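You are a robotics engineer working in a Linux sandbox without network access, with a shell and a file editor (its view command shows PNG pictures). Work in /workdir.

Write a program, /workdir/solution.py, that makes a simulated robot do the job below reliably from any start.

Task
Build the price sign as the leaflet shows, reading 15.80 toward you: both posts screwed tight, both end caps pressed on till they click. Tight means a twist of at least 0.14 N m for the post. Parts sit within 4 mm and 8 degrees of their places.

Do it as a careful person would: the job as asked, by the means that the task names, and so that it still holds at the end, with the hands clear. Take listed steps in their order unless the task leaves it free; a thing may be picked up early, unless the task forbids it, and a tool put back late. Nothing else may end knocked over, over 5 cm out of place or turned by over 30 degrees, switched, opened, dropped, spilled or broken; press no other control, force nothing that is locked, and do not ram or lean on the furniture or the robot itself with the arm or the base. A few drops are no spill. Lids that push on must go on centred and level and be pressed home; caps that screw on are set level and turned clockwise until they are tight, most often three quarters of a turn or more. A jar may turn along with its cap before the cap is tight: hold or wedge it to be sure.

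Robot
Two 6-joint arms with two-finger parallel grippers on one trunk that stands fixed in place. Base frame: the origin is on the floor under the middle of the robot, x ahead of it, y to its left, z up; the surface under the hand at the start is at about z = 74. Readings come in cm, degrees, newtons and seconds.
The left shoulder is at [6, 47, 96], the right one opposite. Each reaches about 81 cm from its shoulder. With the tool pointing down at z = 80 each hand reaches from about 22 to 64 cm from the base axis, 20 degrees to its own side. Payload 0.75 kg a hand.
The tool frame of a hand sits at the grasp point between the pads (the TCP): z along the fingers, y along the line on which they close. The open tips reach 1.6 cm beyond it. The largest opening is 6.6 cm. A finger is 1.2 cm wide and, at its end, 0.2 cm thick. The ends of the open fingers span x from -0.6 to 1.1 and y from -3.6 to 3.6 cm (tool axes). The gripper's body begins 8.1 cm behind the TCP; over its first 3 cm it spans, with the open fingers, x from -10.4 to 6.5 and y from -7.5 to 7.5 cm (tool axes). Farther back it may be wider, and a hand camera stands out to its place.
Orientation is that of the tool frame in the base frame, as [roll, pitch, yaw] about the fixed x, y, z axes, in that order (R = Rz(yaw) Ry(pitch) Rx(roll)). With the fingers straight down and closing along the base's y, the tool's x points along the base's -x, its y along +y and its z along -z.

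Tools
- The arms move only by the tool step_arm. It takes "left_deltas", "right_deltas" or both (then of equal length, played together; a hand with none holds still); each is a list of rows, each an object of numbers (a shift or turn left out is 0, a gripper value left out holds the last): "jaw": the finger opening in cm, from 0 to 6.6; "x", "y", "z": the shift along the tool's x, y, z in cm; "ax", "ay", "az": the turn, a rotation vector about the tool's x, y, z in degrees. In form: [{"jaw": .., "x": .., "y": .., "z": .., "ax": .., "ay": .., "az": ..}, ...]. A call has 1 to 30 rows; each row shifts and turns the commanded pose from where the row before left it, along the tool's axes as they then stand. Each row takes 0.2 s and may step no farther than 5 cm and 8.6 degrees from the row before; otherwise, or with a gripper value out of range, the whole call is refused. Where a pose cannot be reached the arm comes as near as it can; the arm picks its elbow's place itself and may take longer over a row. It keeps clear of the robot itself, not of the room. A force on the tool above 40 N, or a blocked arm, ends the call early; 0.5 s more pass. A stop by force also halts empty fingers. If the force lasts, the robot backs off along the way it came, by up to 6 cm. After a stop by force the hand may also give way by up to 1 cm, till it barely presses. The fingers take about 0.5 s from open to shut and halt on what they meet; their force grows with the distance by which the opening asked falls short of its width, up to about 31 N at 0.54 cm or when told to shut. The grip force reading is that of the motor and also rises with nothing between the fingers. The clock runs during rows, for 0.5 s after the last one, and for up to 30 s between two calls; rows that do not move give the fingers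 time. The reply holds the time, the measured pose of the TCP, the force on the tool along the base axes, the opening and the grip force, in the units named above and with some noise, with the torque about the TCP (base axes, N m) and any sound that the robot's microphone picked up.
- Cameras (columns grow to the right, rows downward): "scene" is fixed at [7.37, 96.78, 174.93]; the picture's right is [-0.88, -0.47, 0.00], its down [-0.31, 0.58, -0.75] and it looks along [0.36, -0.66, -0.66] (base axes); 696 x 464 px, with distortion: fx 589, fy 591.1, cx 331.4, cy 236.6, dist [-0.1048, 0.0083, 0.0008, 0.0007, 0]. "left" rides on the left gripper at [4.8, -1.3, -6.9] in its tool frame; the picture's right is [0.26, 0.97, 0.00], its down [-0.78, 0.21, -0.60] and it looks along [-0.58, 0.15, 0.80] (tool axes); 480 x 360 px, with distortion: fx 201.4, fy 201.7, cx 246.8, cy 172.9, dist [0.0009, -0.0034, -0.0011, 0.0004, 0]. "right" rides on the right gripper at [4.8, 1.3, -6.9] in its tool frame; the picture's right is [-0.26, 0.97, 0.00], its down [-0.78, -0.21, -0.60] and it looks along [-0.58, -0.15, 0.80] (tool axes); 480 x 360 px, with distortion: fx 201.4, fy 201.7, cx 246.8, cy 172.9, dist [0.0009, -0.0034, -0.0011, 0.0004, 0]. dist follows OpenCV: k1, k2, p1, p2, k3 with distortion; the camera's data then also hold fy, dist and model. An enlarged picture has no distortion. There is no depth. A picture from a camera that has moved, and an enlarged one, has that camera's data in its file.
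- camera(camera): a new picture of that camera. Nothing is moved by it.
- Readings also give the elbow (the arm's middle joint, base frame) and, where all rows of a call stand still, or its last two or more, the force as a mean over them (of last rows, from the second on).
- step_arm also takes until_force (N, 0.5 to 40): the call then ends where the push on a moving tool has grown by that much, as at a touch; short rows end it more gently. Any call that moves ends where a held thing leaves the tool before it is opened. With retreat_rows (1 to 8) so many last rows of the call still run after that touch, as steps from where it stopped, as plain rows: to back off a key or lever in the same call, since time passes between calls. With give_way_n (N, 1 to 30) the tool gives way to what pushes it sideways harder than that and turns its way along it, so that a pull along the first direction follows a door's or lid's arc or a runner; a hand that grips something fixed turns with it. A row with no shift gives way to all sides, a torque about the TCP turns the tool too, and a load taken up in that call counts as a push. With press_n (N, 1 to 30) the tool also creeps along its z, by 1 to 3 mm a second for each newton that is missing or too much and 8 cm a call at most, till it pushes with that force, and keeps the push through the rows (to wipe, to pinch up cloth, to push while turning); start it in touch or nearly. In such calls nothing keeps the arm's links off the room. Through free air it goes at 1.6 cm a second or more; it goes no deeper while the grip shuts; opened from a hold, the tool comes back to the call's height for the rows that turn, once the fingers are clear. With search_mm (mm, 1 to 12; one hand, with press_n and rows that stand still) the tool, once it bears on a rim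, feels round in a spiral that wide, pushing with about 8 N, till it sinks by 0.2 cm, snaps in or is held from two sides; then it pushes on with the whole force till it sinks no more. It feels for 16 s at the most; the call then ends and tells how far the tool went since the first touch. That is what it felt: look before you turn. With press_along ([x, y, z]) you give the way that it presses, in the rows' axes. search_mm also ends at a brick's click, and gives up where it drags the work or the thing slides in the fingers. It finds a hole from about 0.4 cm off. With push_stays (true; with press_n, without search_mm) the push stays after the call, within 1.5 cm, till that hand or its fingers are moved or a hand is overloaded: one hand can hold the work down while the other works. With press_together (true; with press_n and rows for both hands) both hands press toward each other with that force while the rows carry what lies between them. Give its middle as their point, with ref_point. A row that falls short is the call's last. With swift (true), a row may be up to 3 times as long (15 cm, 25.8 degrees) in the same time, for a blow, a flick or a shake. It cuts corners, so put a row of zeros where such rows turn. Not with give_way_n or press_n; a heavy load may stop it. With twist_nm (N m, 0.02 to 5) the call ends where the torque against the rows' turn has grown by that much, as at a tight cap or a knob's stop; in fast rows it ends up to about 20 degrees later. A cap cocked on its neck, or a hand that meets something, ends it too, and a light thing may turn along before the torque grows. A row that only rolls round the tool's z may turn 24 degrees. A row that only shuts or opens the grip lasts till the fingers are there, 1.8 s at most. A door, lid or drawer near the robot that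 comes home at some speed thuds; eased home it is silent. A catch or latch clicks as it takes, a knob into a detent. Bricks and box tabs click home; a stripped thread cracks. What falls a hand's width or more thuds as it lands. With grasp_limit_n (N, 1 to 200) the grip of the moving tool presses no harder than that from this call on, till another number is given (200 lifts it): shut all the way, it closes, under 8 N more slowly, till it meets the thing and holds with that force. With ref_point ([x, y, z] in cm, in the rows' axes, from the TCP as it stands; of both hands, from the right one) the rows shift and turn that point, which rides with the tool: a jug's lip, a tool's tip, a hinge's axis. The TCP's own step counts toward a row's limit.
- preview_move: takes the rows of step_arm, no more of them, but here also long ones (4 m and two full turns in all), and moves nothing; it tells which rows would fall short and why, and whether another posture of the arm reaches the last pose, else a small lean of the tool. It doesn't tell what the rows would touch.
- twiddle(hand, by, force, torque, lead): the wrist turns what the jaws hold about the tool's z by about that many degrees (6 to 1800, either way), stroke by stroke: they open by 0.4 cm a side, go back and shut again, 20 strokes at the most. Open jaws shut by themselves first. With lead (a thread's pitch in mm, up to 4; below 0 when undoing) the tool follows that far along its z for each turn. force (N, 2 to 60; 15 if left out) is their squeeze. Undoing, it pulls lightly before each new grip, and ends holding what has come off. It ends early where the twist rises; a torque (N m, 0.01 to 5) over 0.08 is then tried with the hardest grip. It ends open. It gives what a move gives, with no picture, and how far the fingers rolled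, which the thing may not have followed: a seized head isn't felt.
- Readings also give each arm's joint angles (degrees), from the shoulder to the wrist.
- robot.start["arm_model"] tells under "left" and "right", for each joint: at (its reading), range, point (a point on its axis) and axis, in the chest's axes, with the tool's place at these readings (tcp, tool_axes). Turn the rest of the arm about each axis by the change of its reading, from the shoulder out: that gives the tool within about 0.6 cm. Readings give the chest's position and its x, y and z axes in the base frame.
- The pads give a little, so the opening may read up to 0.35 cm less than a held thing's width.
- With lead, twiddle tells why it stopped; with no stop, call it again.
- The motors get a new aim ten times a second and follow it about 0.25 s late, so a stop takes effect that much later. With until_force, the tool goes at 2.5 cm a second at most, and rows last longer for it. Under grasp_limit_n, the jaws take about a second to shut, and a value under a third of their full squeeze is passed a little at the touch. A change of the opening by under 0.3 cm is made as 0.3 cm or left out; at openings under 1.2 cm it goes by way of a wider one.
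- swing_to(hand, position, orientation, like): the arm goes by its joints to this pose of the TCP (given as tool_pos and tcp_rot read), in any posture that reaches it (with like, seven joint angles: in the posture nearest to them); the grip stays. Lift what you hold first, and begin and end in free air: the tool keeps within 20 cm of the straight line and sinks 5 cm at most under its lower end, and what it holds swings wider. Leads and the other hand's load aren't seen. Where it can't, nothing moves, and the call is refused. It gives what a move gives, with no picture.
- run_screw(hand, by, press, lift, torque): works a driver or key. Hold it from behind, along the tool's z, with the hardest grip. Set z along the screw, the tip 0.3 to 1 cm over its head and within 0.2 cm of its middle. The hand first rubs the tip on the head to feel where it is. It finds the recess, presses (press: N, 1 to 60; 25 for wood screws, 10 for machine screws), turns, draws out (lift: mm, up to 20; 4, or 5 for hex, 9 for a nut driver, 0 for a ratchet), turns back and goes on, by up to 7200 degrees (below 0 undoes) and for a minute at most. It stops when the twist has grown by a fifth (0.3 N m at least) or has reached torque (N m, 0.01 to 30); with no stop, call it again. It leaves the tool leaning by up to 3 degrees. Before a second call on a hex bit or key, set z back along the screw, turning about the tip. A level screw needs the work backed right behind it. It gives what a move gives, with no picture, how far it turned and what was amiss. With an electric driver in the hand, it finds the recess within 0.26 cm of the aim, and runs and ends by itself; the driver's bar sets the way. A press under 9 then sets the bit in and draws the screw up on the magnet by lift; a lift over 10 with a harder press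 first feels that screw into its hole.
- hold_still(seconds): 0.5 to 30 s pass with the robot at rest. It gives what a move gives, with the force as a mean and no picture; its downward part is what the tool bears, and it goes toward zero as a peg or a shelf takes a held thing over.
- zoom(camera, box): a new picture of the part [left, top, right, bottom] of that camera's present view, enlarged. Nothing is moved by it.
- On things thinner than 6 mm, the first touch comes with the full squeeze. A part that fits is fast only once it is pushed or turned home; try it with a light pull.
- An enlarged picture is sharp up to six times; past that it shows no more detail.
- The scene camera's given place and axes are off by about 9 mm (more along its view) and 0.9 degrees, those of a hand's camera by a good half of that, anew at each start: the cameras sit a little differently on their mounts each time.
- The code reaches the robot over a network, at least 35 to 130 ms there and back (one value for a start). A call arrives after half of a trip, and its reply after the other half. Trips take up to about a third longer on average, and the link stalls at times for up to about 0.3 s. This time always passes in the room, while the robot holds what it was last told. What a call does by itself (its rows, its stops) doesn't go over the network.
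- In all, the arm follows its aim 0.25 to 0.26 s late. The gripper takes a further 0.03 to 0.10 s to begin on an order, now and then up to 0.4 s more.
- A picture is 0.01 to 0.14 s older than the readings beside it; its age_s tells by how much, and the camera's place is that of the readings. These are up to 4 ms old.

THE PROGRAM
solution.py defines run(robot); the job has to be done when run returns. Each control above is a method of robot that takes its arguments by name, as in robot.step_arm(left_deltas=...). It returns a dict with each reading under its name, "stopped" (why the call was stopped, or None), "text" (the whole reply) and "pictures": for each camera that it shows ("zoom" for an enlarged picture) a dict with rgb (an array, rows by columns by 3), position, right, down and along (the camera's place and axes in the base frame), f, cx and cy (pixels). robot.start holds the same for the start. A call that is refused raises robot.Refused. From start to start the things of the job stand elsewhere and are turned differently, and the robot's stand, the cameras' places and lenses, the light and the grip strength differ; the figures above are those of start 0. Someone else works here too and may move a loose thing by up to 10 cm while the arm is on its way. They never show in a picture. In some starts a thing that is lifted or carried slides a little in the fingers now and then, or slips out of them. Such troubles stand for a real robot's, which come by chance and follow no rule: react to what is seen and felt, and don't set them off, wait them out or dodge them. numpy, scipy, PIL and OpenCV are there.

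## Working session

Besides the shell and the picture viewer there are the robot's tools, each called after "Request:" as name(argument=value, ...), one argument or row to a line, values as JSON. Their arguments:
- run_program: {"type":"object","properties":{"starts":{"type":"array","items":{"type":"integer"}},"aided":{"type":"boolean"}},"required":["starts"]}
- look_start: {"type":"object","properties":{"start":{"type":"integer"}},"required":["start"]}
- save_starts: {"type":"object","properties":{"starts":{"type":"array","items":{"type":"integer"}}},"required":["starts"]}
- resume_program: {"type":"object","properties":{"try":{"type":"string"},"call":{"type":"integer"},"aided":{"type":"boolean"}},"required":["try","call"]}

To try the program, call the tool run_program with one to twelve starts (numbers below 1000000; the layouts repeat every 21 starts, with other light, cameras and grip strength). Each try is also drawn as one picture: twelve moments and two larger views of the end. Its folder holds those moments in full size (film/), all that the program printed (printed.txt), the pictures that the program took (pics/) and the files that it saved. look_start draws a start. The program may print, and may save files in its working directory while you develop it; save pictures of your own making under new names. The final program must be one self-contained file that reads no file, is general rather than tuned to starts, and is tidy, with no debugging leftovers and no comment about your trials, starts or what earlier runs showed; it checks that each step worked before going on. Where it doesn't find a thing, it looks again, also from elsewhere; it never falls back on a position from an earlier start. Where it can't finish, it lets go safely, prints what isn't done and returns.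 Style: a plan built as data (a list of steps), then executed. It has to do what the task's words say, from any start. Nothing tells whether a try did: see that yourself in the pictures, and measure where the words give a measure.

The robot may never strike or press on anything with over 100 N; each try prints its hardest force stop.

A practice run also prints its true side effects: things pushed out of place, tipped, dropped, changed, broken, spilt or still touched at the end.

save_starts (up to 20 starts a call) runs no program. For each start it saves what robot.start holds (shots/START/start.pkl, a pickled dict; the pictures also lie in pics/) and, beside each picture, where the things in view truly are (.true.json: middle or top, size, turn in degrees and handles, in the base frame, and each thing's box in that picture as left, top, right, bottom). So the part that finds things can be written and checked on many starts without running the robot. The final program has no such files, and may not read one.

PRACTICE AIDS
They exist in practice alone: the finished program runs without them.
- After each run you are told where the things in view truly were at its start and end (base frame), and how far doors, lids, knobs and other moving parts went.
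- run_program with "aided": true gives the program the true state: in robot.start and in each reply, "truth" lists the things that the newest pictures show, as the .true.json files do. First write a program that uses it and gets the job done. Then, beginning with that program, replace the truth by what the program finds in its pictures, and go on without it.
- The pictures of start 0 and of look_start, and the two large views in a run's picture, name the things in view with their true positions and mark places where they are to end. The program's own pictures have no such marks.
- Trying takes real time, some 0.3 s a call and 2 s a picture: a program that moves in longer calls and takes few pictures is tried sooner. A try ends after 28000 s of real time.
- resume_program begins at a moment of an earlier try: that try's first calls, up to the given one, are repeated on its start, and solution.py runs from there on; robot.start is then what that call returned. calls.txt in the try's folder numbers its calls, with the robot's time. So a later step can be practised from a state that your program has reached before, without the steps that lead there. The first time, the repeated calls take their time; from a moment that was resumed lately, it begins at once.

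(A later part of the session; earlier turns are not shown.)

```bash
cd /workdir; cat src/h_grasps.py
```

```text
from g_cell import *
import functools
from scipy.spatial import ConvexHull
# ---------------------------------------------------------------- ways to hold and move the parts

BACK_OFF, RISE, GAP = 4.0, 3.6, 1.6
Grasps = namedtuple('Grasps', 'tools openings costs')
Move = namedtuple('Move', 'cost arm tool opening grasp spin')


class Kind:
    """A kind of part: its shape, the ways to hold it and the ways it can rest on the table.

    Each hold is (closing axis, width, points to pinch, how far the tips reach past them, cost); the tool may
    come at the point from any direction across the closing axis. Grasps that a symmetry of the part turns
    into each other form a family. A part that is hard to reach may be taken askew by one of the skews, about
    its x axis: it then turns as the fingers close.
    """

    def __init__(self, shape, holds, centre, symmetry=1, ups=(Z,), skews=()):
        self.shape, self.skews, self.spins = shape, skews, turn(Z, np.arange(symmetry) * 360 / symmetry)
        rows = []
        for closing, width, points, depth, cost in holds:
            spheres = hand_spheres(width + GAP)
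            for point, sign, swing in itertools.product(points, (-1, 1), np.arange(0, 360, 7.5)):
                along = apply(turn(closing, swing), -X if closing[2] else -Z)
                T = pose(point + depth * along, np.c_[np.cross(sign * closing, along), sign * closing, along]) @ pose(-TIP)
                if (shape.distance(apply(T, spheres[:, :3])) - spheres[:, 3]).min() > 0:
                    rows.append((T, point, width, cost, np.cross(closing, point - centre)))
        self.plain, self.points, widths, costs, levers = map(np.array, zip(*rows))
        self.family = np.repeat(np.arange(len(rows)), symmetry)
        self.widths, self.costs, self.tools = widths[self.family], costs[self.family], self.skewed(0)
        self.levers = (self.spins[:, :3, :3] @ levers[:, None, :, None]).reshape(-1, 3)
        self.rests = []
        for up in ups:
            R = aligning(up, Z)
            points = apply(R, np.vstack(shape.hulls))
            self.rests.append(pose(np.r_[-apply(R, shape.middle)[:2], -points[:, 2].min()]) @ R)

    def skewed(self, degrees):
        return (self.spins @ (about(self.points, turn(X, degrees)) @ self.plain)[:, None]).reshape(-1, 4, 4)

    def by_family(self, costs):
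        return costs.reshape(*costs.shape[:-1], -1, len(self.spins)).min(-1)


def along_x(xs, z):
    return [np.array([x, 0, z]) for x in xs]


KINDS = {
    'post': Kind(POST, [(Y, 2.5, [z * Z for z in (1.6, 3.0, 4.2, 5.4, 6.8)], 0.65, 0), (Y, 2.5, [2.4 * Z, 5.8 * Z], 0.25, 2)],
                 4.1 * Z, 24, (Z, X), (15, 30, 42)),
    'cap': Kind(CAP, [(Y, 2.2, [1.1 * Z], 0.55, 0)], 1.1 * Z, 24, (Z, X, -Z)),
    'tile': Kind(TILE, [(Y, 1.0, along_x((-0.7, 0, 0.7), 5.0), 0.8, 0), (X, 3.6, [z * Z for z in (1.5, 3.1, 4.7)], 0.1, 1)],
                 3.1 * Z, 1, (Z, Y, -Y, X, -X, -Z), (6,)),
    'frame': Kind(FRAME, [(Y, 2.8, along_x((-4.5, -2.5, -0.6, 1.5, 3.5), 1.2), 0.55, 0)], (-0.6, 0, 2.4), 1, (Z, Y, -Y), (8,)),
    'rail': Kind(RAIL, [(Y, 2.8, along_x((0, 2, 4, 6), 0.9), 0.4, 0)], 0.9 * Z, 2, (Z, Y), (8, 16)),
    'card': Kind(CARD, [(Y, 0.5, along_x((-3, 0, 3, 5.5, 7.5), 6.5), 0.6, 0)], 3.75 * Z, skews=(6, 10, 14, 18)),
}


class Part(Node):
    """A thing that gets carried."""

    def __init__(self, name, kind):
        super().__init__(name, shape=kind.shape)
        self.kind = kind


@functools.lru_cache
def hand_extremes(jaw):
    spheres = hand_spheres(jaw)
    return spheres[ConvexHull(spheres[:, :3]).vertices]


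def berth(P):
    """How far a part with these points has to stay from where the hands work on the sign."""
    return 2.5 + 0.4 * (P[..., 2].max(-1) - TABLE)


def stations(T):
    """The tool's poses at a grasp, backed off from it, and lifted from it."""
    return np.stack([T, T @ pose(-BACK_OFF * Z), pose(RISE * Z) @ T])


def reach_costs(cell, kind, T, tools):
    """By arm and grasp: what it costs to hold a part at T; infinite where that is out of reach."""
    tools = T @ tools
    lean, wrists = angle(tools[:, :3, 2], -Z), tools[:, :3, 3] - HAND * tools[:, :3, 2]
    fair = lean < 80
    for width in np.unique(kind.widths):
        chosen, spheres = np.flatnonzero(fair & (kind.widths == width)), hand_extremes(width + GAP)
        fair[chosen] = (tools[chosen, 2, :3] @ spheres[:, :3].T - spheres[:, 3]).min(1) + tools[chosen, 2, 3] > TABLE
    room = np.full((2, len(tools)), -1.0)
    for a, arm in enumerate(cell.arms):
        near = fair & (np.linalg.norm(wrists - arm.chain.shoulder, axis=1) < 61)
        room[a, near] = joint_room(arm.solve(stations(tools[near]))).min(0)
    comfort = 3 / (room.clip(0) + 1.5) + (lean / 40) ** 2 + (kind.levers @ T[2, :3] / 3) ** 2 + kind.costs
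    return np.where(room > 0, comfort, np.inf)


def grasps_at(cell, part, T, among=True, crowded=True, skew=0):
    """The grasps of a part at T, with the nearness of other things in their costs if it is crowded there."""
    kind, slant = part.kind, np.radians(abs(skew))
    tools, openings = kind.skewed(skew), kind.widths / np.cos(slant) + 1.3 * np.tan(slant) + GAP
    costs = np.where(among, reach_costs(cell, kind, T, tools), np.inf)
    for (a, arm), opening, k in itertools.product(enumerate(cell.arms), np.unique(openings), range(3)):
        chosen = np.flatnonzero(np.isfinite(costs[a]) & (openings == opening))
        if len(chosen):
            skip = [part, *cell.other(arm).bodies] + ([] if crowded else cell.things)
            gaps = cell.clearance(arm, arm.solve(stations(T @ tools[chosen])[k]), opening, skip=skip, tips=4.0)
            costs[a, chosen] += np.where(gaps > 0, 0.25 / (gaps.clip(0) + 0.15), np.inf)
    return Grasps(tools, openings, costs)


def grasps_now(cell, part):
    """The grasps of a part where it is, askew only if there is no good straight one."""
    best, least = None, np.inf
    for skew in (0, *(s * size for size in part.kind.skews for s in (1, -1))):
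        if abs(skew) / max(part.kind.skews, default=1) * 3 + 4 * bool(skew) < least:
            grasps = grasps_at(cell, part, part.world, skew=skew)
            cost = grasps.costs.min() + abs(skew) / max(part.kind.skews, default=1) * 3 + 2 * bool(skew)
            if cost < least:
                best, least = grasps, cost
    if best is None:
        raise Trouble(f'the {part.name} is out of reach')
    return best


def best_move(cell, kind, start, end):
    """The cheapest way to take a part by one of the grasps start and leave it by one of the grasps end."""
    total = kind.by_family(start.costs) + kind.by_family(end.costs)
    a, family = np.unravel_index(total.argmin(), total.shape)
    first, last = (np.where(kind.family == family, grasps.costs[a], np.inf).argmin() for grasps in (start, end))
    return Move(total.min(), cell.arms[a], start.tools[first], start.openings[first], first,
                kind.tools[last] @ inv(kind.tools[first]))


def free_spots(cell, part, zone, count):
    """Poses in which a part could rest on the table; what each costs to pass through, and to stay in."""
    table, draw = cell.table, cell.random
    T = (pose(draw.uniform((24, -56, TABLE), (60, 56, TABLE), (30 * count, 3))) @ turn(Z, draw.uniform(0, 360, 30 * count))
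         @ draw.choice(part.kind.rests + part.kind.rests[:1], 30 * count))
    P = part.shape.footing @ T[:, :3, :3].transpose(0, 2, 1) + T[:, None, :3, 3]
    room, edge, aside = (table.at(distances, P).min(1) for distances in
                         (table.from_outlines(cell.outlines(part)), table.from_edge(), table.from_outlines(zone)))
    good = np.flatnonzero((room > 2.5) & (edge > 3))[:count]
    staying = np.where(aside > berth(P) + 1.5, 4 * (1 - soft(aside, 3, 10)), np.inf)
    return T[good], 3 + 8 / room[good] + 4 / edge[good] + angle(T[good, 2, :3], Z) / 60, staying[good]


def best_stop(cell, part, start, end, zone):
    """The first stop on the cheapest way over spots on the table to one of the grasps end: cost, pose and move."""
    kind = part.kind
    spots, passing, staying = free_spots(cell, part, zone, 300)
    holds = np.array([kind.by_family(reach_costs(cell, kind, T, kind.tools)) for T in spots]).reshape(len(spots), -1)
    first, last, checked = kind.by_family(start.costs).ravel(), kind.by_family(end.costs).ravel(), {}
    for _ in spots:
        rest = passing + staying + (holds + last).min(1)
        for _ in range(3):
            rest = np.minimum(rest, passing + (holds + (holds + rest[:, None]).min(0)).min(1))
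        total = rest + (holds + first).min(1)
        k = total.argmin()
        if np.isinf(total[k]):
            break
        if k in checked:
            move = best_move(cell, kind, start, checked[k])
            return total[k], spots[k], move
        checked[k] = grasps_at(cell, part, spots[k])
        holds[k] = kind.by_family(checked[k].costs).ravel()
    return np.inf, None, None
```

```bash
cd /workdir; cat src/j_skills.py
```

```text
from h_grasps import *
# ---------------------------------------------------------------- handling the parts

Place = namedtuple('Place', 'parent T depth rest', defaults=[0.0])
IN_HAND = slack((0.1, 0.01, 0.1), (0.2, 1.5, 0.2))


class Lost(Trouble):
    """A part is not where it was believed to be."""

    def __init__(self, part):
        super().__init__(f'the {part.name} is not where it was')
        self.part = part


class Handler(Cell):
    """Picks parts up, puts them down and seats them."""

    def calibrate(self, arm, landmarks):
        """Shows an arm's camera its own fingers, and known things from several sides."""
        self.park(self.other(arm))
        landmarks = sorted(landmarks, key=lambda body: np.linalg.norm(body.middle - arm.chain.shoulder))[:3]
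        taken = []
        for body, distance in zip(itertools.cycle(landmarks), (34, 28, 24, 22, 22, 22)):
            q, lean = self.vantages(arm, body.middle, distance)
            if not len(q):
                continue
            novelty = np.linalg.norm((q[:, None] - taken) * (1, 1, 1, 0.7, 0.7, 0.5), axis=2).min(1) if taken else -np.abs(q[:, 5])
            taken.append(q[np.argmax(novelty - lean)])
            self.go(arm, taken[-1], OPEN)
            if len(taken) == 1:
                for jaw in (4.0, OPEN):
                    arm.grip(jaw)
                    fit(self.belief, self.picture(arm.camera, apply(arm.tool.world, TIP), 2 + jaw / 4, False), arm.tips, [])
            self.look(arm.camera)
            arm.margin = max(arm.margin - 1, 2)
        arm.margin = 0.0

    def confirm(self, view, part, spread, axes=None):
        """Finds a part in a view, allowing for ever larger shifts; returns how well it then agrees."""
        before, best, kept = self.belief.save(), -1.0, None
        for k in (1, 4, 12):
            self.belief.restore(before)
            self.belief.loosen(part, k * spread, axes)
            mark = self.take_in(view).get(part, 0.0)
            if kept is None or mark > max(best + 0.1, 0.5):
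                best, kept = mark, self.belief.save()
            if best > 0.7:
                break
        self.belief.restore(kept)
        return best

    def check_lying(self, arm, part, point=None, radius=0.0):
        view = self.picture(arm.camera, point, radius)
        spread = slack(0.1, 1.0) * ON_TABLE if part.parent is None else slack(0.02, 0.4)
        if self.confirm(view, part, spread, pose(part.middle)) < 0.45:
            raise Lost(part)

    def check_held(self, arm, point=None, radius=0.0):
        part = arm.held
        if arm.jaw < arm.grip_width - 0.3:
            arm.held = None
            raise Lost(part)
        if self.confirm(self.picture(arm.camera, point, radius), part, IN_HAND, arm.tool.world) < 0.35:
            raise Trouble(f'the {part.name} has shifted in the fingers')

    def pick(self, part, move):
        arm, kind = move.arm, part.kind

        def tool(back):
            return part.world @ move.tool @ pose(-back * Z)

        self.park(self.other(arm))
        self.go(arm, arm.solve(tool(BACK_OFF)), move.opening)
        self.check_lying(arm, part)
        arm.glide(tool(1.8))
        self.check_lying(arm, part, tool(0)[:3, 3], 5)
        arm.glide(tool(0))
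        arm.settle(tool(0), 0.12, 0.12)
        skew = apart(move.tool, kind.tools[move.grasp])[1]
        arm.grip(0)
        log('   jaw', arm.jaw, kind.widths[move.grasp], 'lean', angle(arm.tool.world[:3, 2], -Z), 'skew', skew)
        if not -0.45 < arm.jaw - kind.widths[move.grasp] < 0.25 + skew / 30:
            self.withdraw(arm, move.opening)
            raise Lost(part)
        arm.held, arm.grip_width = part, min(arm.jaw, kind.widths[move.grasp])
        self.belief.attach(part, arm.tool)
        part.T = part.T @ move.tool @ inv(kind.tools[move.grasp])
        self.belief.loosen(part, slack((0.03 + skew / 100, 0.3, 0.03 + skew / 100), (4, 0.5 + skew / 10, 4)), arm.tool.world)
        self.belief.constrain(part, arm.tool, arm.tool.world @ inv(kind.tools[move.grasp]), arm.tool.world,
                              slack((np.inf, 0.03, np.inf), (0.5, np.inf, 0.5)))
        arm.glide(pose(RISE * Z) @ arm.tool.world)
        self.check_held(arm)

    def withdraw(self, arm, opening):
        """Opens the fingers and draws them back."""
        arm.grip(min(opening, OPEN))
        for way in (arm.tool.world @ pose(-BACK_OFF * Z), pose(BACK_OFF * Z) @ arm.tool.world):
            if joint_room(arm.line(way)).min() > -4:
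                return arm.glide(way)

    def let_go(self, arm, T, parent, spread):
        """Leaves the held part, which is to come to rest at T, and looks at it."""
        part, arm.held = arm.held, None
        self.belief.attach(part, parent)
        self.belief.loosen(part, slack(0.3, 3))
        self.belief.constrain(part, parent, T, pose(part.middle), spread)
        self.withdraw(arm, arm.grip_width + GAP + 0.2)
        self.check_lying(arm, part)

    def bring_over(self, arm, goal, height):
        """Takes the held part to so high over its goal, which is a function; returns the tool's pose by height."""
        def above(h):
            return pose(h * Z) @ goal() @ inv(arm.held.T)

        if joint_room(arm.solve(np.array([above(RISE), above(0)]))).min() < -3:
            raise Trouble(f'the {arm.held.name} cannot be brought there as it is held')
        self.go(arm, arm.solve(above(RISE + 0.5)))
        self.check_held(arm)
        arm.glide(above(height))
        return above

    def put(self, arm, spot):
        """Sets the held part down on the table."""
        above = self.bring_over(arm, lambda: spot, 1.0)
        self.check_held(arm)
        arm.glide(above(0.3))
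        arm.settle(above(0.3), 0.2, 0.3)
        arm.glide(above(-0.3))
        spot = pose((arm.held.middle - apply(spot, arm.held.shape.middle)) * (1, 1, 0)) @ spot
        self.let_go(arm, spot, None, slack((0.3, 0.3, 0.005), (0.05, 0.05, 5)))

    def press(self, arm, force, **options):
        """Pushes straight down with the tool; returns the reply."""
        reply = arm.step([{}] * 8, press_n=force, press_along=(-Z @ arm.tool.world[:3, :3]).tolist(), **options)
        arm.anchor()
        return reply

    def sink(self, arm, drop):
        """Lowers the tool by so many cm, or until it is held up."""
        start = arm.tool.world
        for step in np.linspace(0, drop, int(drop / 0.55) + 2)[1:]:
            arm.nudge(pose(-step * Z) @ start, 1.0)
            if start[2, 3] - arm.tool.at[2] < step - 0.55:
                break

    def lower(self, arm, place, spin):
        """Guides the held part into its place, feeling for it if it catches."""
        part = arm.held

        def goal():
            return place.parent.world @ place.T @ spin

        def height():
            return part.at[2] - goal()[2, 3] - place.rest

        def seated():
            self.check_held(arm)
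            log('   at', twist(inv(goal()) @ part.world) * [1, 1, 1, 57, 57, 57], arm.force)
            return height() < 0.25

        above = self.bring_over(arm, goal, place.depth + 1.0)
        mouth, span = goal()[:3, 3] + place.depth * Z, np.linalg.norm(part.shape.high - part.shape.low)
        for _ in range(4):
            self.look(self.scene, mouth, 5 + span / 2)
            self.check_held(arm, mouth, 4 + span / 4)
            arm.settle(above(place.depth + 0.6), 0.1, 0.25, 2)
            self.check_held(arm, mouth, 4 + span / 4)
            arm.settle(pose(DEV.pop() if DEV else (0, 0, 0)) @ above(place.depth + 0.3), 0.06, 0.25, 3)
            self.sink(arm, height() + 0.3)
            if seated():
                return
            self.press(arm, 7, search_mm=3)
            if seated():
                return
            arm.glide(pose((place.depth + 1.0 - height() - place.rest) * Z) @ arm.tool.world)
        raise Trouble(f'the {part.name} does not go into its place')


DEV = []
# ---------------------------------------------------------------- drawing the base within reach

WORK = pose((38, 3, TABLE)) @ turn(Z, -90)
FRICTION_RADIUS, STUD_OPENING = 10.0, 1.9
STUDS = np.array([(s * STUD_X, 0, BASE_TOP) for s in (-1, 1)])


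def towed(T, stud, shift):
    """The poses through which the base slides when one of its studs is drawn along a straight line."""
    poses, count = [T], int(np.linalg.norm(shift) / 0.7) + 1
    for _ in range(count):
        along, across = (shift @ poses[-1][:3, :2]) / count
        across /= 1 + (STUD_X / FRICTION_RADIUS) ** 2
        half = turn(Z, np.degrees(stud[0] * across / FRICTION_RADIUS ** 2) / 2)
        poses.append(poses[-1] @ half @ pose((along, across, 0)) @ half)
    return poses


def stud_grips(point, way):
    """Tool poses that pinch a stud at a point so that a pad, and not friction, draws it that way; and their costs."""
    off, flip, slope, tilt = np.array(list(itertools.product((0, -18, 18, -35, 35), (0, 180), (0, -12, 12, -24, 24),
                                                             range(-50, 60, 10))), float).T
    R = turn(Z, np.degrees(np.arctan2(way[1], way[0])) + off + flip - 90) @ turn(X, slope) @ turn(Y, tilt) @ DOWN
    lift = 0.15 + 1.0 * np.abs(R[:, 2, 1]) + 0.55 * np.abs(R[:, 2, 0])
    tips = point + lift[:, None] * Z + 0.5 * R[:, :3, 2] * (1, 1, 0)
    return pose(tips) @ R @ pose(-TIP), (off / 25) ** 2 + (slope / 13) ** 2 + (tilt / 35) ** 2


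def next_pull(cell, base, failed):
    """The pull on a stud that takes the base nearest to where the work is done: arm, stud, tool pose and shift."""
    table, goal = cell.table, apply(WORK, STUDS)
    room = np.minimum(table.from_outlines(cell.outlines(base)), table.from_edge())
    least = min(1.5, table.at(room, apply(base.world, BASE.skin)).min())

    def miss(T):
        return np.linalg.norm(apply(T, STUDS) - goal) + 0.25 * max(apart(T, WORK)[1] - 25, 0)

    options = []
    for (stud, target), swerve, share in itertools.product(zip(STUDS, goal), (0, -20, 20, -45, 45), (1, 0.75, 0.5, 0.3, 0.15)):
        shift = apply(turn(Z, swerve), target - apply(base.world, stud))
        shift *= share * min(1, 14 / np.linalg.norm(shift))
        poses = towed(base.world, stud, shift)
        if miss(poses[-1]) < miss(base.world) - 0.3 and min(table.at(room, apply(T, BASE.skin)).min() for T in poses) >= least:
            options.append((miss(poses[-1]), stud, shift))
    best = (np.inf, None)
    for left, stud, shift in sorted(options, key=lambda option: option[0]):
        tools, costs = stud_grips(apply(base.world, stud), shift)
        path = np.array([pose(s * shift) @ tools for s in np.linspace(0, 1, 6)] + [tools @ pose(-BACK_OFF * Z)])
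        for arm in cell.arms if left < best[0] else ():
            q = arm.solve(path)
            room_left = joint_room(q).min(0)
            outward = unit(shift) @ unit((tools[0, :3, 3] - arm.chain.shoulder) * (1, 1, 0))
            effort = 5 * max(outward + 0.3, 0) + 5 * failed.count((arm, stud[0]))
            total = np.where(room_left > 0, left + effort + 1.5 * costs + 6 / (room_left.clip(0) + 1.5) + 6 * (45 / q[0, :, 2]) ** 2, np.inf)
            for k in np.argsort(total)[:25]:
                if total[k] < best[0] and cell.clearance(arm, q[:, k], STUD_OPENING, skip=[base, *cell.other(arm).bodies]).min() > 0.6:
                    best = (total[k], (arm, stud, tools[k], shift))
    if best[1] is None:
        raise Trouble('no way is found to draw the base nearer')
    return best[1]
```

```bash
cd /workdir; cat src/k_job.py
```

```text
from j_skills import *
# ---------------------------------------------------------------- the job

PRICE, PITCH = '15.80', 0.125
Step = namedtuple('Step', 'title action arguments')
FROM_ABOVE = (KINDS['post'].tools[:, 2, 2] < -0.999) & (KINDS['post'].tools[:, 2, 3] > 7)


class Builder(Handler):
    """The steps of the job."""

    def lane(self):
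        """The part of the table over which the base has yet to slide, and where the sign is built."""
        return [np.vstack([apply(T, BASE.skin) for T in (self.base.world, WORK)])]

    def in_lane(self, part):
        P = apply(part.world, part.shape.skin)
        return part.parent is None and self.table.at(self.table.from_outlines(self.lane()), P).min() < berth(P)

    def stage(self, part, end, clear):
        """Moves a part over the table until one move takes it to one of the grasps end; returns that move."""
        for _ in range(5):
            start = grasps_now(self, part)
            direct, in_way = best_move(self, part.kind, start, end), clear and self.in_lane(part)
            if direct.cost < 7 and not in_way:
                return direct
            cost, spot, move = best_stop(self, part, start, end, self.lane() if clear else [])
            if direct.cost <= cost and np.isfinite(direct.cost) and not in_way:
                return direct
            if move is None:
                break
            self.pick(part, move)
            self.put(move.arm, spot @ move.spin)
        raise Trouble(f'no way is found to bring the {part.name} to its place')

    def make_ready(self, part, T):
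        """Clears a part out of the base's lane, to where it can be taken to the pose T on the base."""
        self.stage(part, grasps_at(self, part, WORK @ T, FROM_ABOVE if part.shape is POST else True, False), True)

    def pull(self, arm, stud, tool, shift):
        """Pinches a stud and draws it along, the command leading by as much as the arm gives."""
        base = self.base
        tool = inv(base.world) @ tool
        self.park(self.other(arm))
        self.go(arm, arm.solve(base.world @ tool @ pose(-BACK_OFF * Z)), STUD_OPENING)
        self.check_lying(arm, base)
        arm.glide(base.world @ tool @ pose(-1.8 * Z))
        self.check_lying(arm, base, apply(base.world, stud), 6)
        arm.glide(base.world @ tool)
        arm.settle(base.world @ tool, 0.15, 0.1)
        arm.grip(0)
        start, gripped, count = base.world, arm.tool.world, int(np.linalg.norm(shift) / 3.5) + 1
        outward = unit((gripped[:3, 3] - arm.chain.shoulder) * (1, 1, 0))
        lead, moved = 1.8 * unit(shift) + (unit(shift) @ outward) * (0.5 * Z - 0.7 * outward) + 0.1 * Z, np.zeros(3)
        try:
            for goal in np.arange(1, count + 1)[:, None] / count * shift:
                if 0.45 < arm.jaw < 1.3:
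                    arm.glide(pose(goal + lead) @ gripped, 0.4)
                    moved = arm.tool.at - gripped[:3, 3]
                    lead = np.clip(lead + 0.7 * (goal - moved), (-2.8, -2.8, -0.8), (2.8, 2.8, 0.6))
                    log('   drag', moved - goal, lead, arm.force, arm.jaw)
        except Trouble:
            moved = arm.tool.at - gripped[:3, 3]
        base.T = towed(start, stud, moved * (1, 1, 0))[-1]
        self.belief.loosen(base, slack(0.3, 2.0) * ON_TABLE)
        arm.anchor()
        self.withdraw(arm, STUD_OPENING)
        predicted = base.world
        self.check_lying(arm, base)
        log('  pull', arm.side, stud[0], shift, 'pred err', twist(inv(predicted) @ base.world) * [1, 1, 1, 57, 57, 57], base.at, heading(base.world))

    def draw_base(self):
        failed = []
        for pulls in range(14):
            distance, turned = apart(self.base.world, WORK)
            if distance < 2 + pulls / 6 and turned < 3 + pulls / 3:
                return
            before, (arm, stud, tool, shift) = self.base.world, next_pull(self, self.base, failed)
            self.pull(arm, stud, tool, shift)
            failed = failed + [(arm, stud[0])] if apart(before, self.base.world)[0] < 0.5 else []
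        raise Trouble('the base could not be drawn within reach')

    def fetch(self, part, place):
        end = grasps_at(self, part, place.parent.world @ place.T, FROM_ABOVE if part.shape is POST else True)
        move = self.stage(part, end, False)
        self.pick(part, move)
        return move

    def seat(self, part, place):
        move = self.fetch(part, place)
        if part.name in ('tile5', 'tile8'): DEV.append((0.25, 0, 0) if part.name == 'tile5' else (0, 0.3, 0))
        self.lower(move.arm, place, move.spin)
        return move

    def plan(self):
        base, frame = self.base, self.frame
        posts = [(part, Place(base, pose(stud), 1.1, 0.5)) for part, stud in zip(self.posts, STUDS)]
        caps = [(part, Place(frame, pose((s * PIN_X, 0, UPRIGHT_TOP + RAIL_TOP)), 1.2, 0.4)) for part, s in zip(self.caps, (-1, 1))]
        tiles = [(self.tiles[sign], Place(frame, pose((x, 0, BEAM_TOP)), 1.4)) for sign, x in zip(PRICE, SLOT_X)]
        framing = frame, Place(base, pose((BASE_TOP + POST_TOP) * Z), 1.6)
        railing = self.rail, Place(frame, pose(UPRIGHT_TOP * Z), 2.6)
        offer = self.card, Place(frame, pose((UPRIGHT_TOP + RAIL_TOP) * Z), 1.4)
        return ([Step(f'make the {part.name} ready', self.make_ready, (part, place.T if place.parent is base else framing[1].T @ place.T))
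                 for part, place in caps + posts + [framing, railing]]
                + [Step('draw the base within reach', self.draw_base, ())]
                + [Step('screw a post tight', self.screw, job) for job in posts]
                + [Step(f'seat the {job[0].name}', self.insert, job) for job in [framing, *tiles, railing]]
                + [Step('press an end cap on', self.press_on, job) for job in caps]
                + [Step('seat the offer card', self.insert, offer)])

    def insert(self, part, place):
        move = self.seat(part, place)
        self.let_go(move.arm, place.parent.world @ place.T @ move.spin, place.parent, slack((0.05, 0.03, 0.01), (0.5, 0.1, 0.3)))

    def stroke(self, arm, post, squeeze, count, resisted):
        """Grips a post on its stud and turns it by up to count times 30 degrees; returns whether it resisted."""
        arm.grip(0, grasp_limit_n=squeeze)
        rise, twists = post.T[2, 3] - BASE_TOP, [0.0, 0.0]
        while len(twists) < count + 2 and arm.jaw > 2 and not (rise < 0.12 and min(twists[-2:]) > resisted):
            reply = arm.step([{'az': 15, 'z': PITCH / 24}] * 2)
            twists.append(reply[arm.side + '_torque'][2])
            rise -= PITCH / 12
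        log('   stroke h %.2f' % (post.T[2, 3] - BASE_TOP), arm.jaw, twists[2:], arm.q[5].round(), arm.force)
        arm.grip(3.6, grasp_limit_n=200)
        post.T = pose((BASE_TOP + max(rise, 0) - post.T[2, 3]) * Z) @ post.T
        return min(twists[-2:]) > resisted

    def wind_back(self, arm, post):
        """Centres the open fingers on a post with the wrist wound back; returns how high the post stands."""
        arm.anchor()
        q = arm.solve(pose(post.at + 7.6 * Z) @ turn(Z, np.arange(0, 360, 5.0)) @ DOWN)
        q = q[np.abs(q[:, 5] - 155 * arm.chain.sign).argmin()]
        arm.follow([q])
        self.confirm(self.picture(arm.camera), post, slack((0, 0, 0.1)))
        arm.settle(pose(post.at + 7.6 * Z, arm.frames(q)[2][:3, :3]), 0.1, 0.2)
        return post.T[2, 3] - BASE_TOP

    def screw(self, part, place):
        """Sets a post on its stud and turns it until it is down and the fingers slip on it in a firm grip."""
        move = self.seat(part, place)
        arm, seat = move.arm, place.parent.world @ place.T
        self.belief.attach(part, place.parent)
        self.belief.loosen(part, slack(0.3, 3))
        self.belief.constrain(part, place.parent, seat @ move.spin, seat, slack((0.02, 0.02, np.inf), (0.3, 0.3, np.inf)))
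        arm.held = None
        arm.grip(3.6)
        snug = False
        for _ in range(12):
            height = self.wind_back(arm, part)
            if snug and height < 0.15 and self.stroke(arm, part, 22, 3, 0.2):
                break
            if not snug:
                snug = self.stroke(arm, part, 15, 10, 0.16) or height < 0.06
        log('   final h', self.wind_back(arm, part))
        self.withdraw(arm, 3.6)

    def press_on(self, part, place):
        move = self.seat(part, place)
        arm, goal = move.arm, lambda: place.parent.world @ place.T @ move.spin
        for force in (8, 14, 20, 26):
            reply = self.press(arm, force)
            self.check_held(arm)
            log('   pressed', force, twist(inv(goal()) @ part.world) * [1, 1, 1, 57, 57, 57], twist(self.frame.T) * [1, 1, 1, 57, 57, 57], list(reply))
            if 'click' in reply['text']:
                break
        self.let_go(arm, goal(), place.parent, slack((0.03, 0.03, 0.2), (0.5, 0.5, 5)))
        log('   cap', part.T[:3, 3])
```

```bash
cd /workdir; cat dev/dbg.py dev/exp.py dev/drive.py dev/fake.py dev/t_plan.py dev/stored.py dev/mont.py; python3 dev/layouts.py
```

```text
"""development helpers: logging, overlays, truth"""
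import sys, pickle, os, time
sys.path.insert(0,'/workdir/src')
from g_cell import *
from PIL import Image
np.set_printoptions(precision=2,suppress=True,linewidth=200)
LOG=[None]
def log(*a):
    if LOG[0] is None: LOG[0]=open('log.txt','a')
    print(*a,file=LOG[0],flush=True)
def overlay(view, bodies, others=None, k=2, gain=190):
    img=np.clip((view.raw.clip(0)**0.75)*gain,0,255).astype(np.uint8)
    img=cv2.resize(img,None,fx=k,fy=k,interpolation=cv2.INTER_CUBIC)
    if view.blind.any():
        cs,_=cv2.findContours(cv2.resize(view.blind,None,fx=k,fy=k,interpolation=cv2.INTER_NEAREST),cv2.RETR_LIST,cv2.CHAIN_APPROX_SIMPLE)
        cv2.drawContours(img,cs,-1,(90,90,255),1)
    bodies=[b for b in bodies if view.shows(b)]
    for b in bodies:
        p=Edges(view,b,bodies if others is None else others,gap=5,most=2000)
        for uv,o in zip(p.uv,p.outer):
            x,y=(uv+0.5)*k-0.5
            cv2.circle(img,(int(round(x*8)),int(round(y*8))),8,(0,255,0) if o else (0,255,255),-1,cv2.LINE_AA,3)
    return img
def sheet(imgs, cols, out='/tmp/m.png', scale=1):
    h=max(i.shape[0] for i in imgs); w=max(i.shape[1] for i in imgs); rows=(len(imgs)+cols-1)//cols
    W=np.zeros((h*rows,w*cols,3),np.uint8)
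    for j,i in enumerate(imgs): W[(j//cols)*h:(j//cols)*h+i.shape[0],(j%cols)*w:(j%cols)*w+i.shape[1]]=i
    if scale!=1: W=cv2.resize(W,None,fx=scale,fy=scale,interpolation=cv2.INTER_AREA)
    Image.fromarray(W).save(out)
class Spy:
    """wraps the robot: counts calls, keeps the last reply"""
    def __init__(s,robot): s.robot=robot; s.start=robot.start; s.Refused=robot.Refused; s.n=0; s.last=robot.start; s.truth={}
    def __getattr__(s,name):
        f=getattr(s.robot,name)
        def g(**kw):
            s.n+=1; r=f(**kw); s.last=r
            if r.get('truth'): s.truth=r['truth']
            if r.get('stopped') or name in ('twiddle',) or 'press_n' in kw or 'heard' in r.get('text','') or r.get('sound'):
                log(f'  [{s.n} {name}]', {k:v for k,v in kw.items() if 'deltas' not in k}, (r.get('stopped') or '')[:90], '|', [l for l in r['text'].split('\n') if not l.startswith(('left','right','chest','stopped'))])
            return r
        return g
NV=[0]
def instrument(cls):
    old=cls.take_in
    def take_in(self,view,bodies=None):
        t=time.time(); marks=old(self,view,bodies); NV[0]+=1
        os.makedirs('v',exist_ok=True)
        Image.fromarray(overlay(view,self.things,k=1)).save(f'v/{NV[0]:03d}.jpg',quality=90)
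        log(f'  v{NV[0]:03d} [{self.robot.n}] {view.camera.name} f{view.f:.0f} %.1fs'%(time.time()-t),' '.join(f'{b.name}:{m:.2f}' for b,m in marks.items() if m<0.75 or b.parent in [a.tool for a in self.arms]),'(%d)'%len(marks))
        return marks
    cls.take_in=take_in

import builtins; builtins.log=log
def save_state(c,name):
    r=c.robot; n=r.n; c.robot=None
    for a in c.arms: a.robot=None
    import io
    class P(pickle.Pickler):
        def persistent_id(self,o): return SHARED.get(id(o))
    with open(f'{name}.pkl','wb') as f: P(f).dump((n,c))
    c.robot=r
    for a in c.arms: a.robot=r
    log(f'== saved {name} at call {n}')
def shared():
    import h_grasps as H
    d={k:v for k,v in vars(H).items() if isinstance(v,H.Shape)}; d.update({'K'+k:v for k,v in H.KINDS.items()}); return d
class _S(dict):
    def get(s,i):
        if not s: s.update({id(v):k for k,v in shared().items()})
        return dict.get(s,i)
SHARED=_S()
def load_state(path,robot=None):
    d=shared()
    class U(pickle.Unpickler):
        def persistent_load(self,k): return d[k]
    n,c=U(open(path,'rb')).load(); c.robot=robot
    for a in c.arms: a.robot=robot
    if robot is not None: robot.n=n
    return c
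def trace_moves():
    old=Arm.nudge
    def nudge(s,T):
        b=s.tool.at-T[:3,3]; old(s,T); log(f'     nudge [{s.robot.n}]',b,'->',s.tool.at-T[:3,3],'%.1f deg'%apart(T,s.tool.world)[1],'F',s.force)
    Arm.nudge=nudge
    og=Arm.glide
    def glide(s,T,*a):
        og(s,T,*a); log(f'     glide [{s.robot.n}]',s.tool.at-T[:3,3],'%.1f deg'%apart(T,s.tool.world)[1],'F',s.force)
    Arm.glide=glide
from dbg import *
from layouts import layout
from h_grasps import *
def which_layout(robot):
    fr=[t for t in robot.start['truth'] if t['name'] in('sign frame','top rail')]
    for n in range(20):
        L=layout(n)
        if all(np.abs(np.array(L[t['name']][0]['centre'])-t['centre']).max()<0.3 for t in fr): return n,L
def from_truth(c,L):
    def add(name,shape,T,parent=None,sp=slack(0.1,0.5)*ON_TABLE):
        kind=[k for k in KINDS.values() if k.shape is shape]
        n=Part(name,kind[0]) if kind else Node(name,T,shape,parent); n.T,n.parent=T,parent; c.things.append(n); setattr(c,name,n)
        if sp is not None: c.belief.add(n,sp)
        return n
    at=lambda p,yaw: pose((p[0],p[1],TABLE))@turn(Z,yaw)
    card=np.array(L['offer card'][0]['centre']); b=card+[-4,30,0]; tight=slack(0.02,0.05)*ON_TABLE
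    base=add('base',BASE,at(b,-90),sp=tight)
    c.studs=[add('stud',STUD,pose((s*STUD_X,0,BASE_TOP)),base,None) for s in(-1,1)]
    rack=add('rack',RACK,at(b+[-5,30,0],-90),sp=tight)
    c.tiles={k:add('tile'+k,TILE,pose((x,y,RACK_TOP)),rack,slack((.03,.03,0),(0.5,0,0.3))) for k,(x,y) in zip('83.10569',RACK_SLOTS)}
    stand=add('stand',STAND,at(card,-90),sp=tight); add('card',CARD,pose((0,0,STAND_TOP)),stand,slack((.03,.05,0),(1.5,0,0.3))); add('flash',FLASH,pose(),c.card,None)
    for name,key,sh in(('frame','sign frame',FRAME),('rail','top rail',RAIL)): add(name,sh,at(L[key][0]['centre'],L[key][0]['yaw']))
    c.caps=[add('cap',CAP,at(t['centre'],0)) for t in L['end cap']]
    c.posts=[add('post',POST,at(t['centre'],t['yaw'])@pose((-4.8,0,1.25))@turn(Y,90),sp=slack((0,.1,.1),(0.5,0,0))) for t in L['post']]
    add('leaflet',LEAFLET,at(b+[11,40,0],-98),sp=None)
def vantage(c,arm,point,dist,roll,tilt=(0,0)):
    """a posture whose camera sees point from dist away"""
    best=None
    out=unit(np.r_[(point-arm.chain.shoulder)[:2],0]); az=np.degrees(np.arctan2(out[1],out[0]))
    for lean in range(0,70,5):
        R=turn(np.cross(out,Z),lean+tilt[0])@turn(out,tilt[1])@turn(Z,az+roll)@DOWN
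        cam=R@arm.camera.T; T=pose(point-cam[:3,3]-dist*(cam[:3,:3]@unit([0,-0.42,1])))@R
        q=arm.solve(T)
        if joint_room(q)>4 and c.clearance(arm,q,OPEN)[0]>2: return q
def calibrate(c,arm,points,save=None):
    for i,(dist,roll,tilt) in enumerate(((36,0,(0,0)),(28,80,(0,15)),(28,-80,(10,-15)),(22,150,(-10,0)),(22,0,(25,0)),(22,-140,(0,10)))):
        q=vantage(c,arm,points[i%len(points)],dist,roll,tilt)
        if q is None: log('no vantage',i); continue
        c.go(arm,q,OPEN); bodies=[b for b in c.things if b.name not in('leaflet','card','stand')]
        if i==0:
            for w in (6.6,2.0):
                arm.grip(w); v=c.picture(arm.camera,apply(arm.tool.world,TIP),2.0+w/4,fingers_hide=False)
                m=fit(c.belief,v,arm.tips,arm.fingers[:0]); log('tips',w,list(m.values()),twist(arm.camera.T)[:3])
                Image.fromarray(overlay(v,arm.tips,k=1)).save(f'tips_{arm.side}{w}.png')
            arm.grip(OPEN)
        c.look(arm.camera,bodies=bodies)
        log('  q err',arm.linkage.errors[:6],'cam',arm.camera.T[:3,3],'play',twist(arm.tool.T)*[1,1,1,57,57,57],'doubt',c.belief.doubt(arm.tool,c.base)*[1,1,1,57,57,57])
def keep(c,view,store,tag):
    store.append(dict(tag=tag,raw=view.raw.astype(np.float16),f=view.f,centre=view.centre,T=view.camera.world,blind=view.blind,things=[(b.name,b.world) for b in c.things]))
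LAG=[]
def watch_lag():
    old=Arm.follow
    def follow(s,w,*a,**k):
        q0=s.q; p=old(s,w,*a,**k); LAG.append((s.side,q0,np.array(p),s.aim.copy(),s.q.copy(),s.held is not None)); return p
    Arm.follow=follow
from exp import *
from k_job import *
import glob, traceback
def begin(robot):
    c=Builder(robot); n,L=which_layout(robot); from_truth(c,L)
    c.things.remove(c.leaflet)
    for arm in c.arms: arm.anchor()
    for arm in c.arms: c.park(arm)
    v=c.picture(c.scene); c.take_in(v); c.table.note(v)
    for arm in c.arms: c.calibrate(arm,[c.base,c.rack,c.frame,c.rail]); log('qerr',arm.linkage.errors,'cam',arm.camera.T[:3,3])
    c.posts.sort(key=lambda p:-p.at[1]); c.caps.sort(key=lambda p:-p.at[1])
    return c
def drive(robot,state=None,until=99,trace=True):
    robot=Spy(robot); instrument(Cell)
    if trace: trace_moves()
    if state: c=load_state(glob.glob('/workdir/runs/%s*/%s.pkl'%state)[0],robot)
    else: c=begin(robot); c.k=0; save_state(c,'s0')
    try:
        for step in c.plan()[c.k:until]:
            log('##',c.k,step.title)
            for attempt in range(3):
                try: step.action(*step.arguments); break
                except Trouble as t:
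                    if 'left the tool' not in str(t): raise
                    for arm in c.arms:
                        if arm.held:
                            part,arm.held=arm.held,None; W=part.world; W[2,3]=TABLE; W=pose(W[:3,3])@turn(Z,heading(W))
                            c.belief.pin(part,W,None,slack(1,5)*ON_TABLE); arm.grip(4.4); c.check_lying(arm,part)
            c.k+=1; save_state(c,f's{c.k}')
        for a in c.arms: c.park(a)
        robot.camera(camera='scene')
        for t in robot.truth: log(t['name'],t['centre'],t['yaw'],t['tilt'],t['foot_top_z'])
    except SystemExit: save_state(c,'exit')
    except Trouble: log(traceback.format_exc()[-500:]); save_state(c,'exit')
    return c
from exp import *
from h_grasps import *
class Fake:
    def __init__(s,n): s.start=pickle.load(open(f'/workdir/shots/{n}/start.pkl','rb')); s.n=0
from fake import *
import sys
def sview(c,r):
    p=r.start['pictures']['scene']; K=np.array([[p['f'],0,p['cx']],[0,p.get('fy',p['f']),p['cy']],[0,0,1]])
    K2=K.copy(); K2[1,1]=p['f']; rgb=cv2.undistort(p['rgb'],K,np.array(p['dist']),None,K2)
    return View(rgb/table_colour(rgb),p['f'],(p['cx'],p['cy']),c.scene)
if __name__=='__main__':
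  for n in map(int,sys.argv[1:]):
    r=Fake(n); c=Cell(r); from_truth(c,layout(n)); c.table.note(sview(c,r))
    W=pose((38,3,TABLE))@turn(Z,-90); zone=np.vstack([apply(T,BASE.skin) for T in (W,c.base.world)])
    print(n,end=':')
    posts=sorted(c.posts,key=lambda p:-p.at[1]); caps=sorted(c.caps,key=lambda p:-p.at[1])
    k=KINDS['post']; top=(k.tools[:,2,2]<-0.999)&(k.tools[:,2,3]>7)
    jobs=[(posts[0],(-9,0,1.2),top),(posts[1],(9,0,1.2),top),(caps[0],(-13.5,0,19),True),(caps[1],(13.5,0,19),True),(c.frame,(0,0,9.2),True),(c.rail,(0,0,17.6),True),(c.card,(0,0,19),True)]
    jobs+=[(c.tiles[k],(x,0,11.2),True) for k,x in zip('15.80',SLOT_X)]
    c.table.known[(c.table.points[...,0]>23)&(c.table.points[...,0]<80)&(np.abs(c.table.points[...,1])<58)]=1
    for part,p,among in jobs:
        end=grasps_at(c,part,W@pose(p),among,False); out=[]; t=time.time()
        for hop in range(4):
            try: start=grasps_now(c,part)
            except Trouble: out.append('UNREACHABLE'); break
            m=best_move(c,part.kind,start,end); sk=lambda m: ' sk%.0f'%apart(m.tool,part.kind.tools[m.grasp])[1] if m and apart(m.tool,part.kind.tools[m.grasp])[1]>1 else ''
            inzone=c.table.at(c.table.from_outlines([zone]),apply(part.world,part.shape.skin)).min()<berth(apply(part.world,part.shape.skin)) and part.parent is None
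            if m.cost<12 and not inzone: out.append('%s%.1f%s'%(m.arm.side[0],m.cost,sk(m))); break
            tot,spot,m=best_stop(c,part,start,end,[zone])
            if spot is None: out.append('FAIL %.1f'%start.costs.min()); break
            part.T=spot@m.spin; part.parent=None
            out.append('%s%.1f%s(%.0f,%.0f,t%.0f)'%(m.arm.side[0],m.cost,sk(m),*part.middle[:2],angle(part.T[:3,2],Z)))
        print(' '+part.name,' '.join(out),'%.0fs'%(time.time()-t) if time.time()-t>5 else '',end=';')
    print()
from dbg import *
import b_shapes as B
def load(run):
    S=pickle.load(open(f'/workdir/runs/{run}/views.pkl','rb')); out=[]
    for s in S:
        v=View(s['raw'].astype(np.float32),s['f'],s['centre'],Node('cam',s['T']),s['blind'])
        sh=lambda n: getattr(B,'TILE' if n.startswith('tile') else n.upper(),None)
        v.things=[Node(n,T,sh(n)) for n,T in s['things'] if sh(n) is not None and n!='leaflet']; v.tag=s['tag']; out.append(v)
    return out
def plain(v,k=1): return cv2.resize(np.clip((v.raw.clip(0)**0.75)*200,0,255).astype(np.uint8),None,fx=k,fy=k,interpolation=cv2.INTER_CUBIC)
def refit(v,name,shape=None,cm=0.3,deg=1.0,extra=()):
    b=Belief(); body=[t for t in v.things if t.name==name][0]
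    if shape is not None: body.shape=shape
    b.add(body,slack(cm,deg)); m=fit(b,v,[body],[t for t in v.things if v.shows(t)]); return body,m
def rectify(v,W,o,a,b,ra,rb,S,tick=1.0,gain=330):
    A=np.arange(ra[0],ra[1],1/S); Bv=np.arange(rb[1],rb[0],-1/S)
    P=np.array(o,float)+A[None,:,None]*np.array(a)+Bv[:,None,None]*np.array(b)
    uv=v.project(apply(W,P))[0].astype(np.float32)
    im=cv2.remap(v.raw,uv[...,0],uv[...,1],cv2.INTER_CUBIC); im=np.clip(im.clip(0)**0.8*gain,0,255).astype(np.uint8).copy()
    for k in np.arange(np.ceil(ra[0]/tick)*tick,ra[1],tick):
        x=min(int(round((k-ra[0])*S)),len(A)-1); im[::6,x]=(0,255,255); cv2.putText(im,'%g'%k,(x+1,10),0,0.38,(0,0,255))
    for k in np.arange(np.ceil(rb[0]/tick)*tick,rb[1],tick):
        y=min(int(round((rb[1]-k)*S)),len(Bv)-1); im[y,::6]=(0,255,255); cv2.putText(im,'%g'%k,(0,y-1),0,0.38,(0,0,255))
    return im
import sys
from PIL import Image
def mont(files, cols, out, scale=1.0):
    ims=[Image.open(f).convert('RGB') for f in files]
    w=int(max(i.width for i in ims)*scale); h=int(max(i.height for i in ims)*scale)
    rows=(len(ims)+cols-1)//cols
    W=Image.new('RGB',(w*cols,h*rows))
    for j,i in enumerate(ims):
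        W.paste(i.resize((int(i.width*scale),int(i.height*scale)),Image.LANCZOS),((j%cols)*w,(j//cols)*h))
    W.save(out)
if __name__=='__main__':
    mont(sys.argv[4:], int(sys.argv[2]), sys.argv[1], float(sys.argv[3]))
0 card (64,-25 F (50,-29,-86) R (57,-29,-96) P (44,12,-101) (70,-23,-74) C (39,9,-174) (40,-13,108)
1 card (69,-20 F (49,-20,-68) R (60,-21,-85) P (46,44,-129) (50,2,-15) C (48,22,-46) (54,16,63)
2 card (69,-20 F (46,-30,-92) R (41,-8,-16) P (49,23,-95) (52,10,-91) C (55,20,157) (46,9,-51)
3 card (64,-35 F (36,-26,89) R (53,-38,101) P (39,10,97) (71,-19,44) C (46,13,-104) (50,-6,53)
4 card (59,-20 F (42,-8,-7) R (47,-33,-95) P (42,44,-59) (40,-21,-103) C (44,17,-119) (33,16,-36)
5 card (64,-25 F (54,-31,-78) R (31,-10,79) P (45,17,160) (43,5,-19) C (51,11,6) (49,-5,-111)
6 card (69,-20 F (36,-11,-63) R (54,-20,-73) P (42,25,-158) (54,7,122) C (50,21,-98) (42,9,-180)
7 card (64,-20 F (35,-21,130) R (57,-26,-84) P (37,35,116) (48,-1,-25) C (71,24,-52) (47,14,52)
8 card (69,-20 F (55,-23,-84) R (63,-25,-92) P (47,39,-149) (44,-11,47) C (50,14,15) (57,4,-163)
9 card (59,-20 F (50,-27,89) R (32,-26,-75) P (43,23,-178) (38,16,10) C (39,37,-96) (46,4,-113)
10 card (64,-25 F (50,-25,-88) R (58,-25,100) P (32,17,114) (38,-10,55) C (44,9,26) (47,-5,51)
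11 card (69,-20 F (57,-16,-90) R (61,-25,-89) P (69,32,82) (38,-17,-71) C (48,24,-43) (44,2,-168)
12 card (69,-20 F (52,-23,-90) R (61,-21,-76) P (56,11,-113) (41,-1,-127) C (39,34,-50) (47,-22,-80)
13 card (59,-20 F (34,-18,90) R (53,-24,-93) P (39,16,173) (43,-7,138) C (40,32,-167) (32,9,-67)
14 card (69,-20 F (50,-23,94) R (61,-23,-88) P (38,43,50) (48,3,63) C (48,17,159) (56,18,27)
15 card (59,-20 F (38,-24,-103) R (47,-21,-92) P (70,13,42) (35,6,10) C (40,19,157) (37,11,-16)
16 card (64,-35 F (35,-26,159) R (58,-43,87) P (59,12,176) (42,-1,-120) C (70,12,81) (47,-15,-7)
17 card (64,-25 F (42,-25,-64) R (57,-34,-97) P (65,39,-60) (40,0,37) C (44,22,56) (49,-9,60)
18 card (59,-15 F (29,-13,-98) R (54,-20,-91) P (40,13,-51) (25,4,-117) C (45,23,-2) (47,-5,160)
19 card (59,-15 F (33,-12,-153) R (51,-21,-94) P (34,32,58) (34,11,84) C (42,14,-156) (45,7,-118)
sign frame [32.9, -12.3, 79.5] [29.0, 2.8, 11.1] -153.0 0 [74.0, 85.1]
figure one tile [46.5, 36.9, 77.6] [3.6, 1.0, 6.2] -90.0 0 [74.5, 80.7]
figure five tile [53.5, 47.7, 77.6] [3.6, 1.0, 6.2] -90.0 0 [74.5, 80.7]
point tile [46.5, 42.3, 77.6] [3.6, 1.0, 6.2] -90.0 0 [74.5, 80.7]
figure eight tile [46.5, 53.1, 77.6] [3.6, 1.0, 6.2] -90.0 0 [74.5, 80.7]
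figure zero tile [53.5, 53.1, 77.6] [3.6, 1.0, 6.2] -90.0 0 [74.5, 80.7]
top rail [50.8, -20.8, 75.4] [29.4, 2.8, 2.8] -94.0 0 [74.0, 76.8]
offer card [59.0, -15.0, 78.1] [18.0, 0.5, 7.5] -90.0 0 [74.4, 81.9]
post [34.3, 32.2, 75.2] [2.5, 2.5, 9.6] 58.0 90 [74.0, 76.5]
end cap [42.5, 14.2, 75.1] [2.2, 2.2, 2.2] -156.0 0 [74.0, 76.2]
figure nine tile [53.5, 36.9, 77.6] [3.6, 1.0, 6.2] -90.0 0 [74.5, 80.7]
figure three tile [46.5, 47.7, 77.6] [3.6, 1.0, 6.2] -90.0 0 [74.5, 80.7]
figure six tile [53.5, 42.3, 77.6] [3.6, 1.0, 6.2] -90.0 0 [74.5, 80.7]
sign base [55.0, 15.0, 75.2] [27.0, 10.0, 2.5] -90.0 0 [74.0, 76.5]
```

View /workdir/start0/pics/000_scene.png

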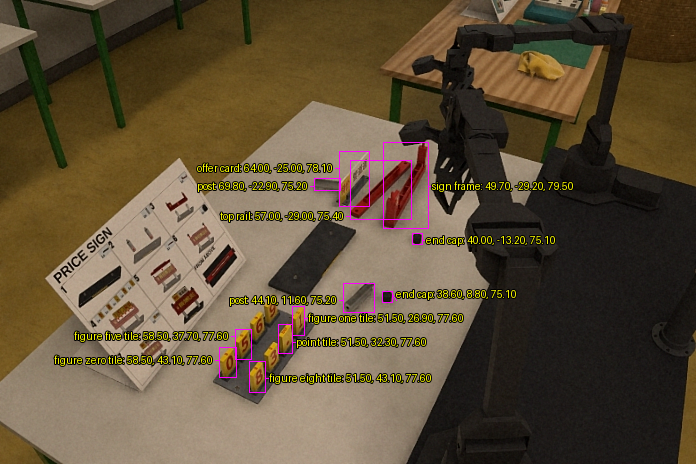

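```bash
cd /workdir; ls runs | tail -5; ls runs/031*; cut -c1-330 runs/031*/log.txt | tail -40
```

```text
028_start6
029_start6
030_start5
030_start6
031_start5
calls.txt
film
film.png
log.txt
pics
printed.txt
solution.py
   way [[-60.0, -45.0, 140.0, 0.0, 70.0, 0.0]]
PRE every row is in reach
4 left 19 [41.16  9.81 83.93  0.03 86.9  41.06] -> [-59.85 -45.18 140.46   0.14  69.91   0.2 ] []
   way [[-60.0, -45.0, 140.0, 0.0, 70.0, 0.0]]
PRE every row is in reach
6 right 20 [50.24  7.01 82.7   0.05 90.85 50.24] -> [-59.39 -43.71 139.57  -0.16  69.54   0.65] []
   way [[15.0, 23.0, 67.0, -0.0, 90.0, 1.0]]
PRE every row is in reach
9 left 18 [-59.85 -45.18 140.46   0.14  69.91   0.2 ] -> [14.83 23.6  66.77 -0.1  89.53  1.43] []
10 left 1 [14.83 23.6  66.77 -0.1  89.53  1.43] -> [14.83 23.73 66.53 -0.1  89.74  1.23] []
12 left 1 [14.83 23.73 66.53 -0.1  89.74  1.23] -> [14.83 23.71 66.6  -0.1  89.69  1.23] []
   way [[95.0, 28.0, 125.0, -111.0, 48.0, -160.0]]
PRE every row is in reach
16 left 30 [14.83 23.71 66.6  -0.1  89.69  1.23] -> [ 64.17  26.43 102.15 -67.73  63.78 -97.79] []
PRE left hand would fall short: row 13, 14, 15, 16, 17, 18, 19, 20, 21 (row 13: the arm would meet the robot's body; short by 1.2 cm and 5.0 degrees; no clear posture reaches the last pose from here)
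18 left 22 [ 64.17  26.43 102.15 -67.73  63.78 -97.79] -> [  82.95   27.73  115.35  -93.58   54.14 -134.72] []
   way [[37.0, 52.0, 38.0, 1.0, 70.0, -150.0]]
PRE left hand would fall short: row 25, 26 (row 25: joint 6 at its end (1 is at the shoulder); short by 1.9 cm and 7.0 degrees; another posture of the arm reaches the last pose)
  [21 step_arm] {} stopped in row 21 (left hand): the force on the tool passed its limit at 62 N (the reading | ['time_s: 33.8', 'stops so far: 1, the hardest at 62 N']
21 left 27 [  82.95   27.73  115.35  -93.58   54.14 -134.72] -> [  26.42   32.34  106.1     1.73   29.44 -137.44] ['stops so far: 1, the hardest at 62 N', 'stopped in row 21 (left hand): the force on the tool passed its limit at 62 N (the readings are from after the stop); the commanded pose is now the measured one']
```

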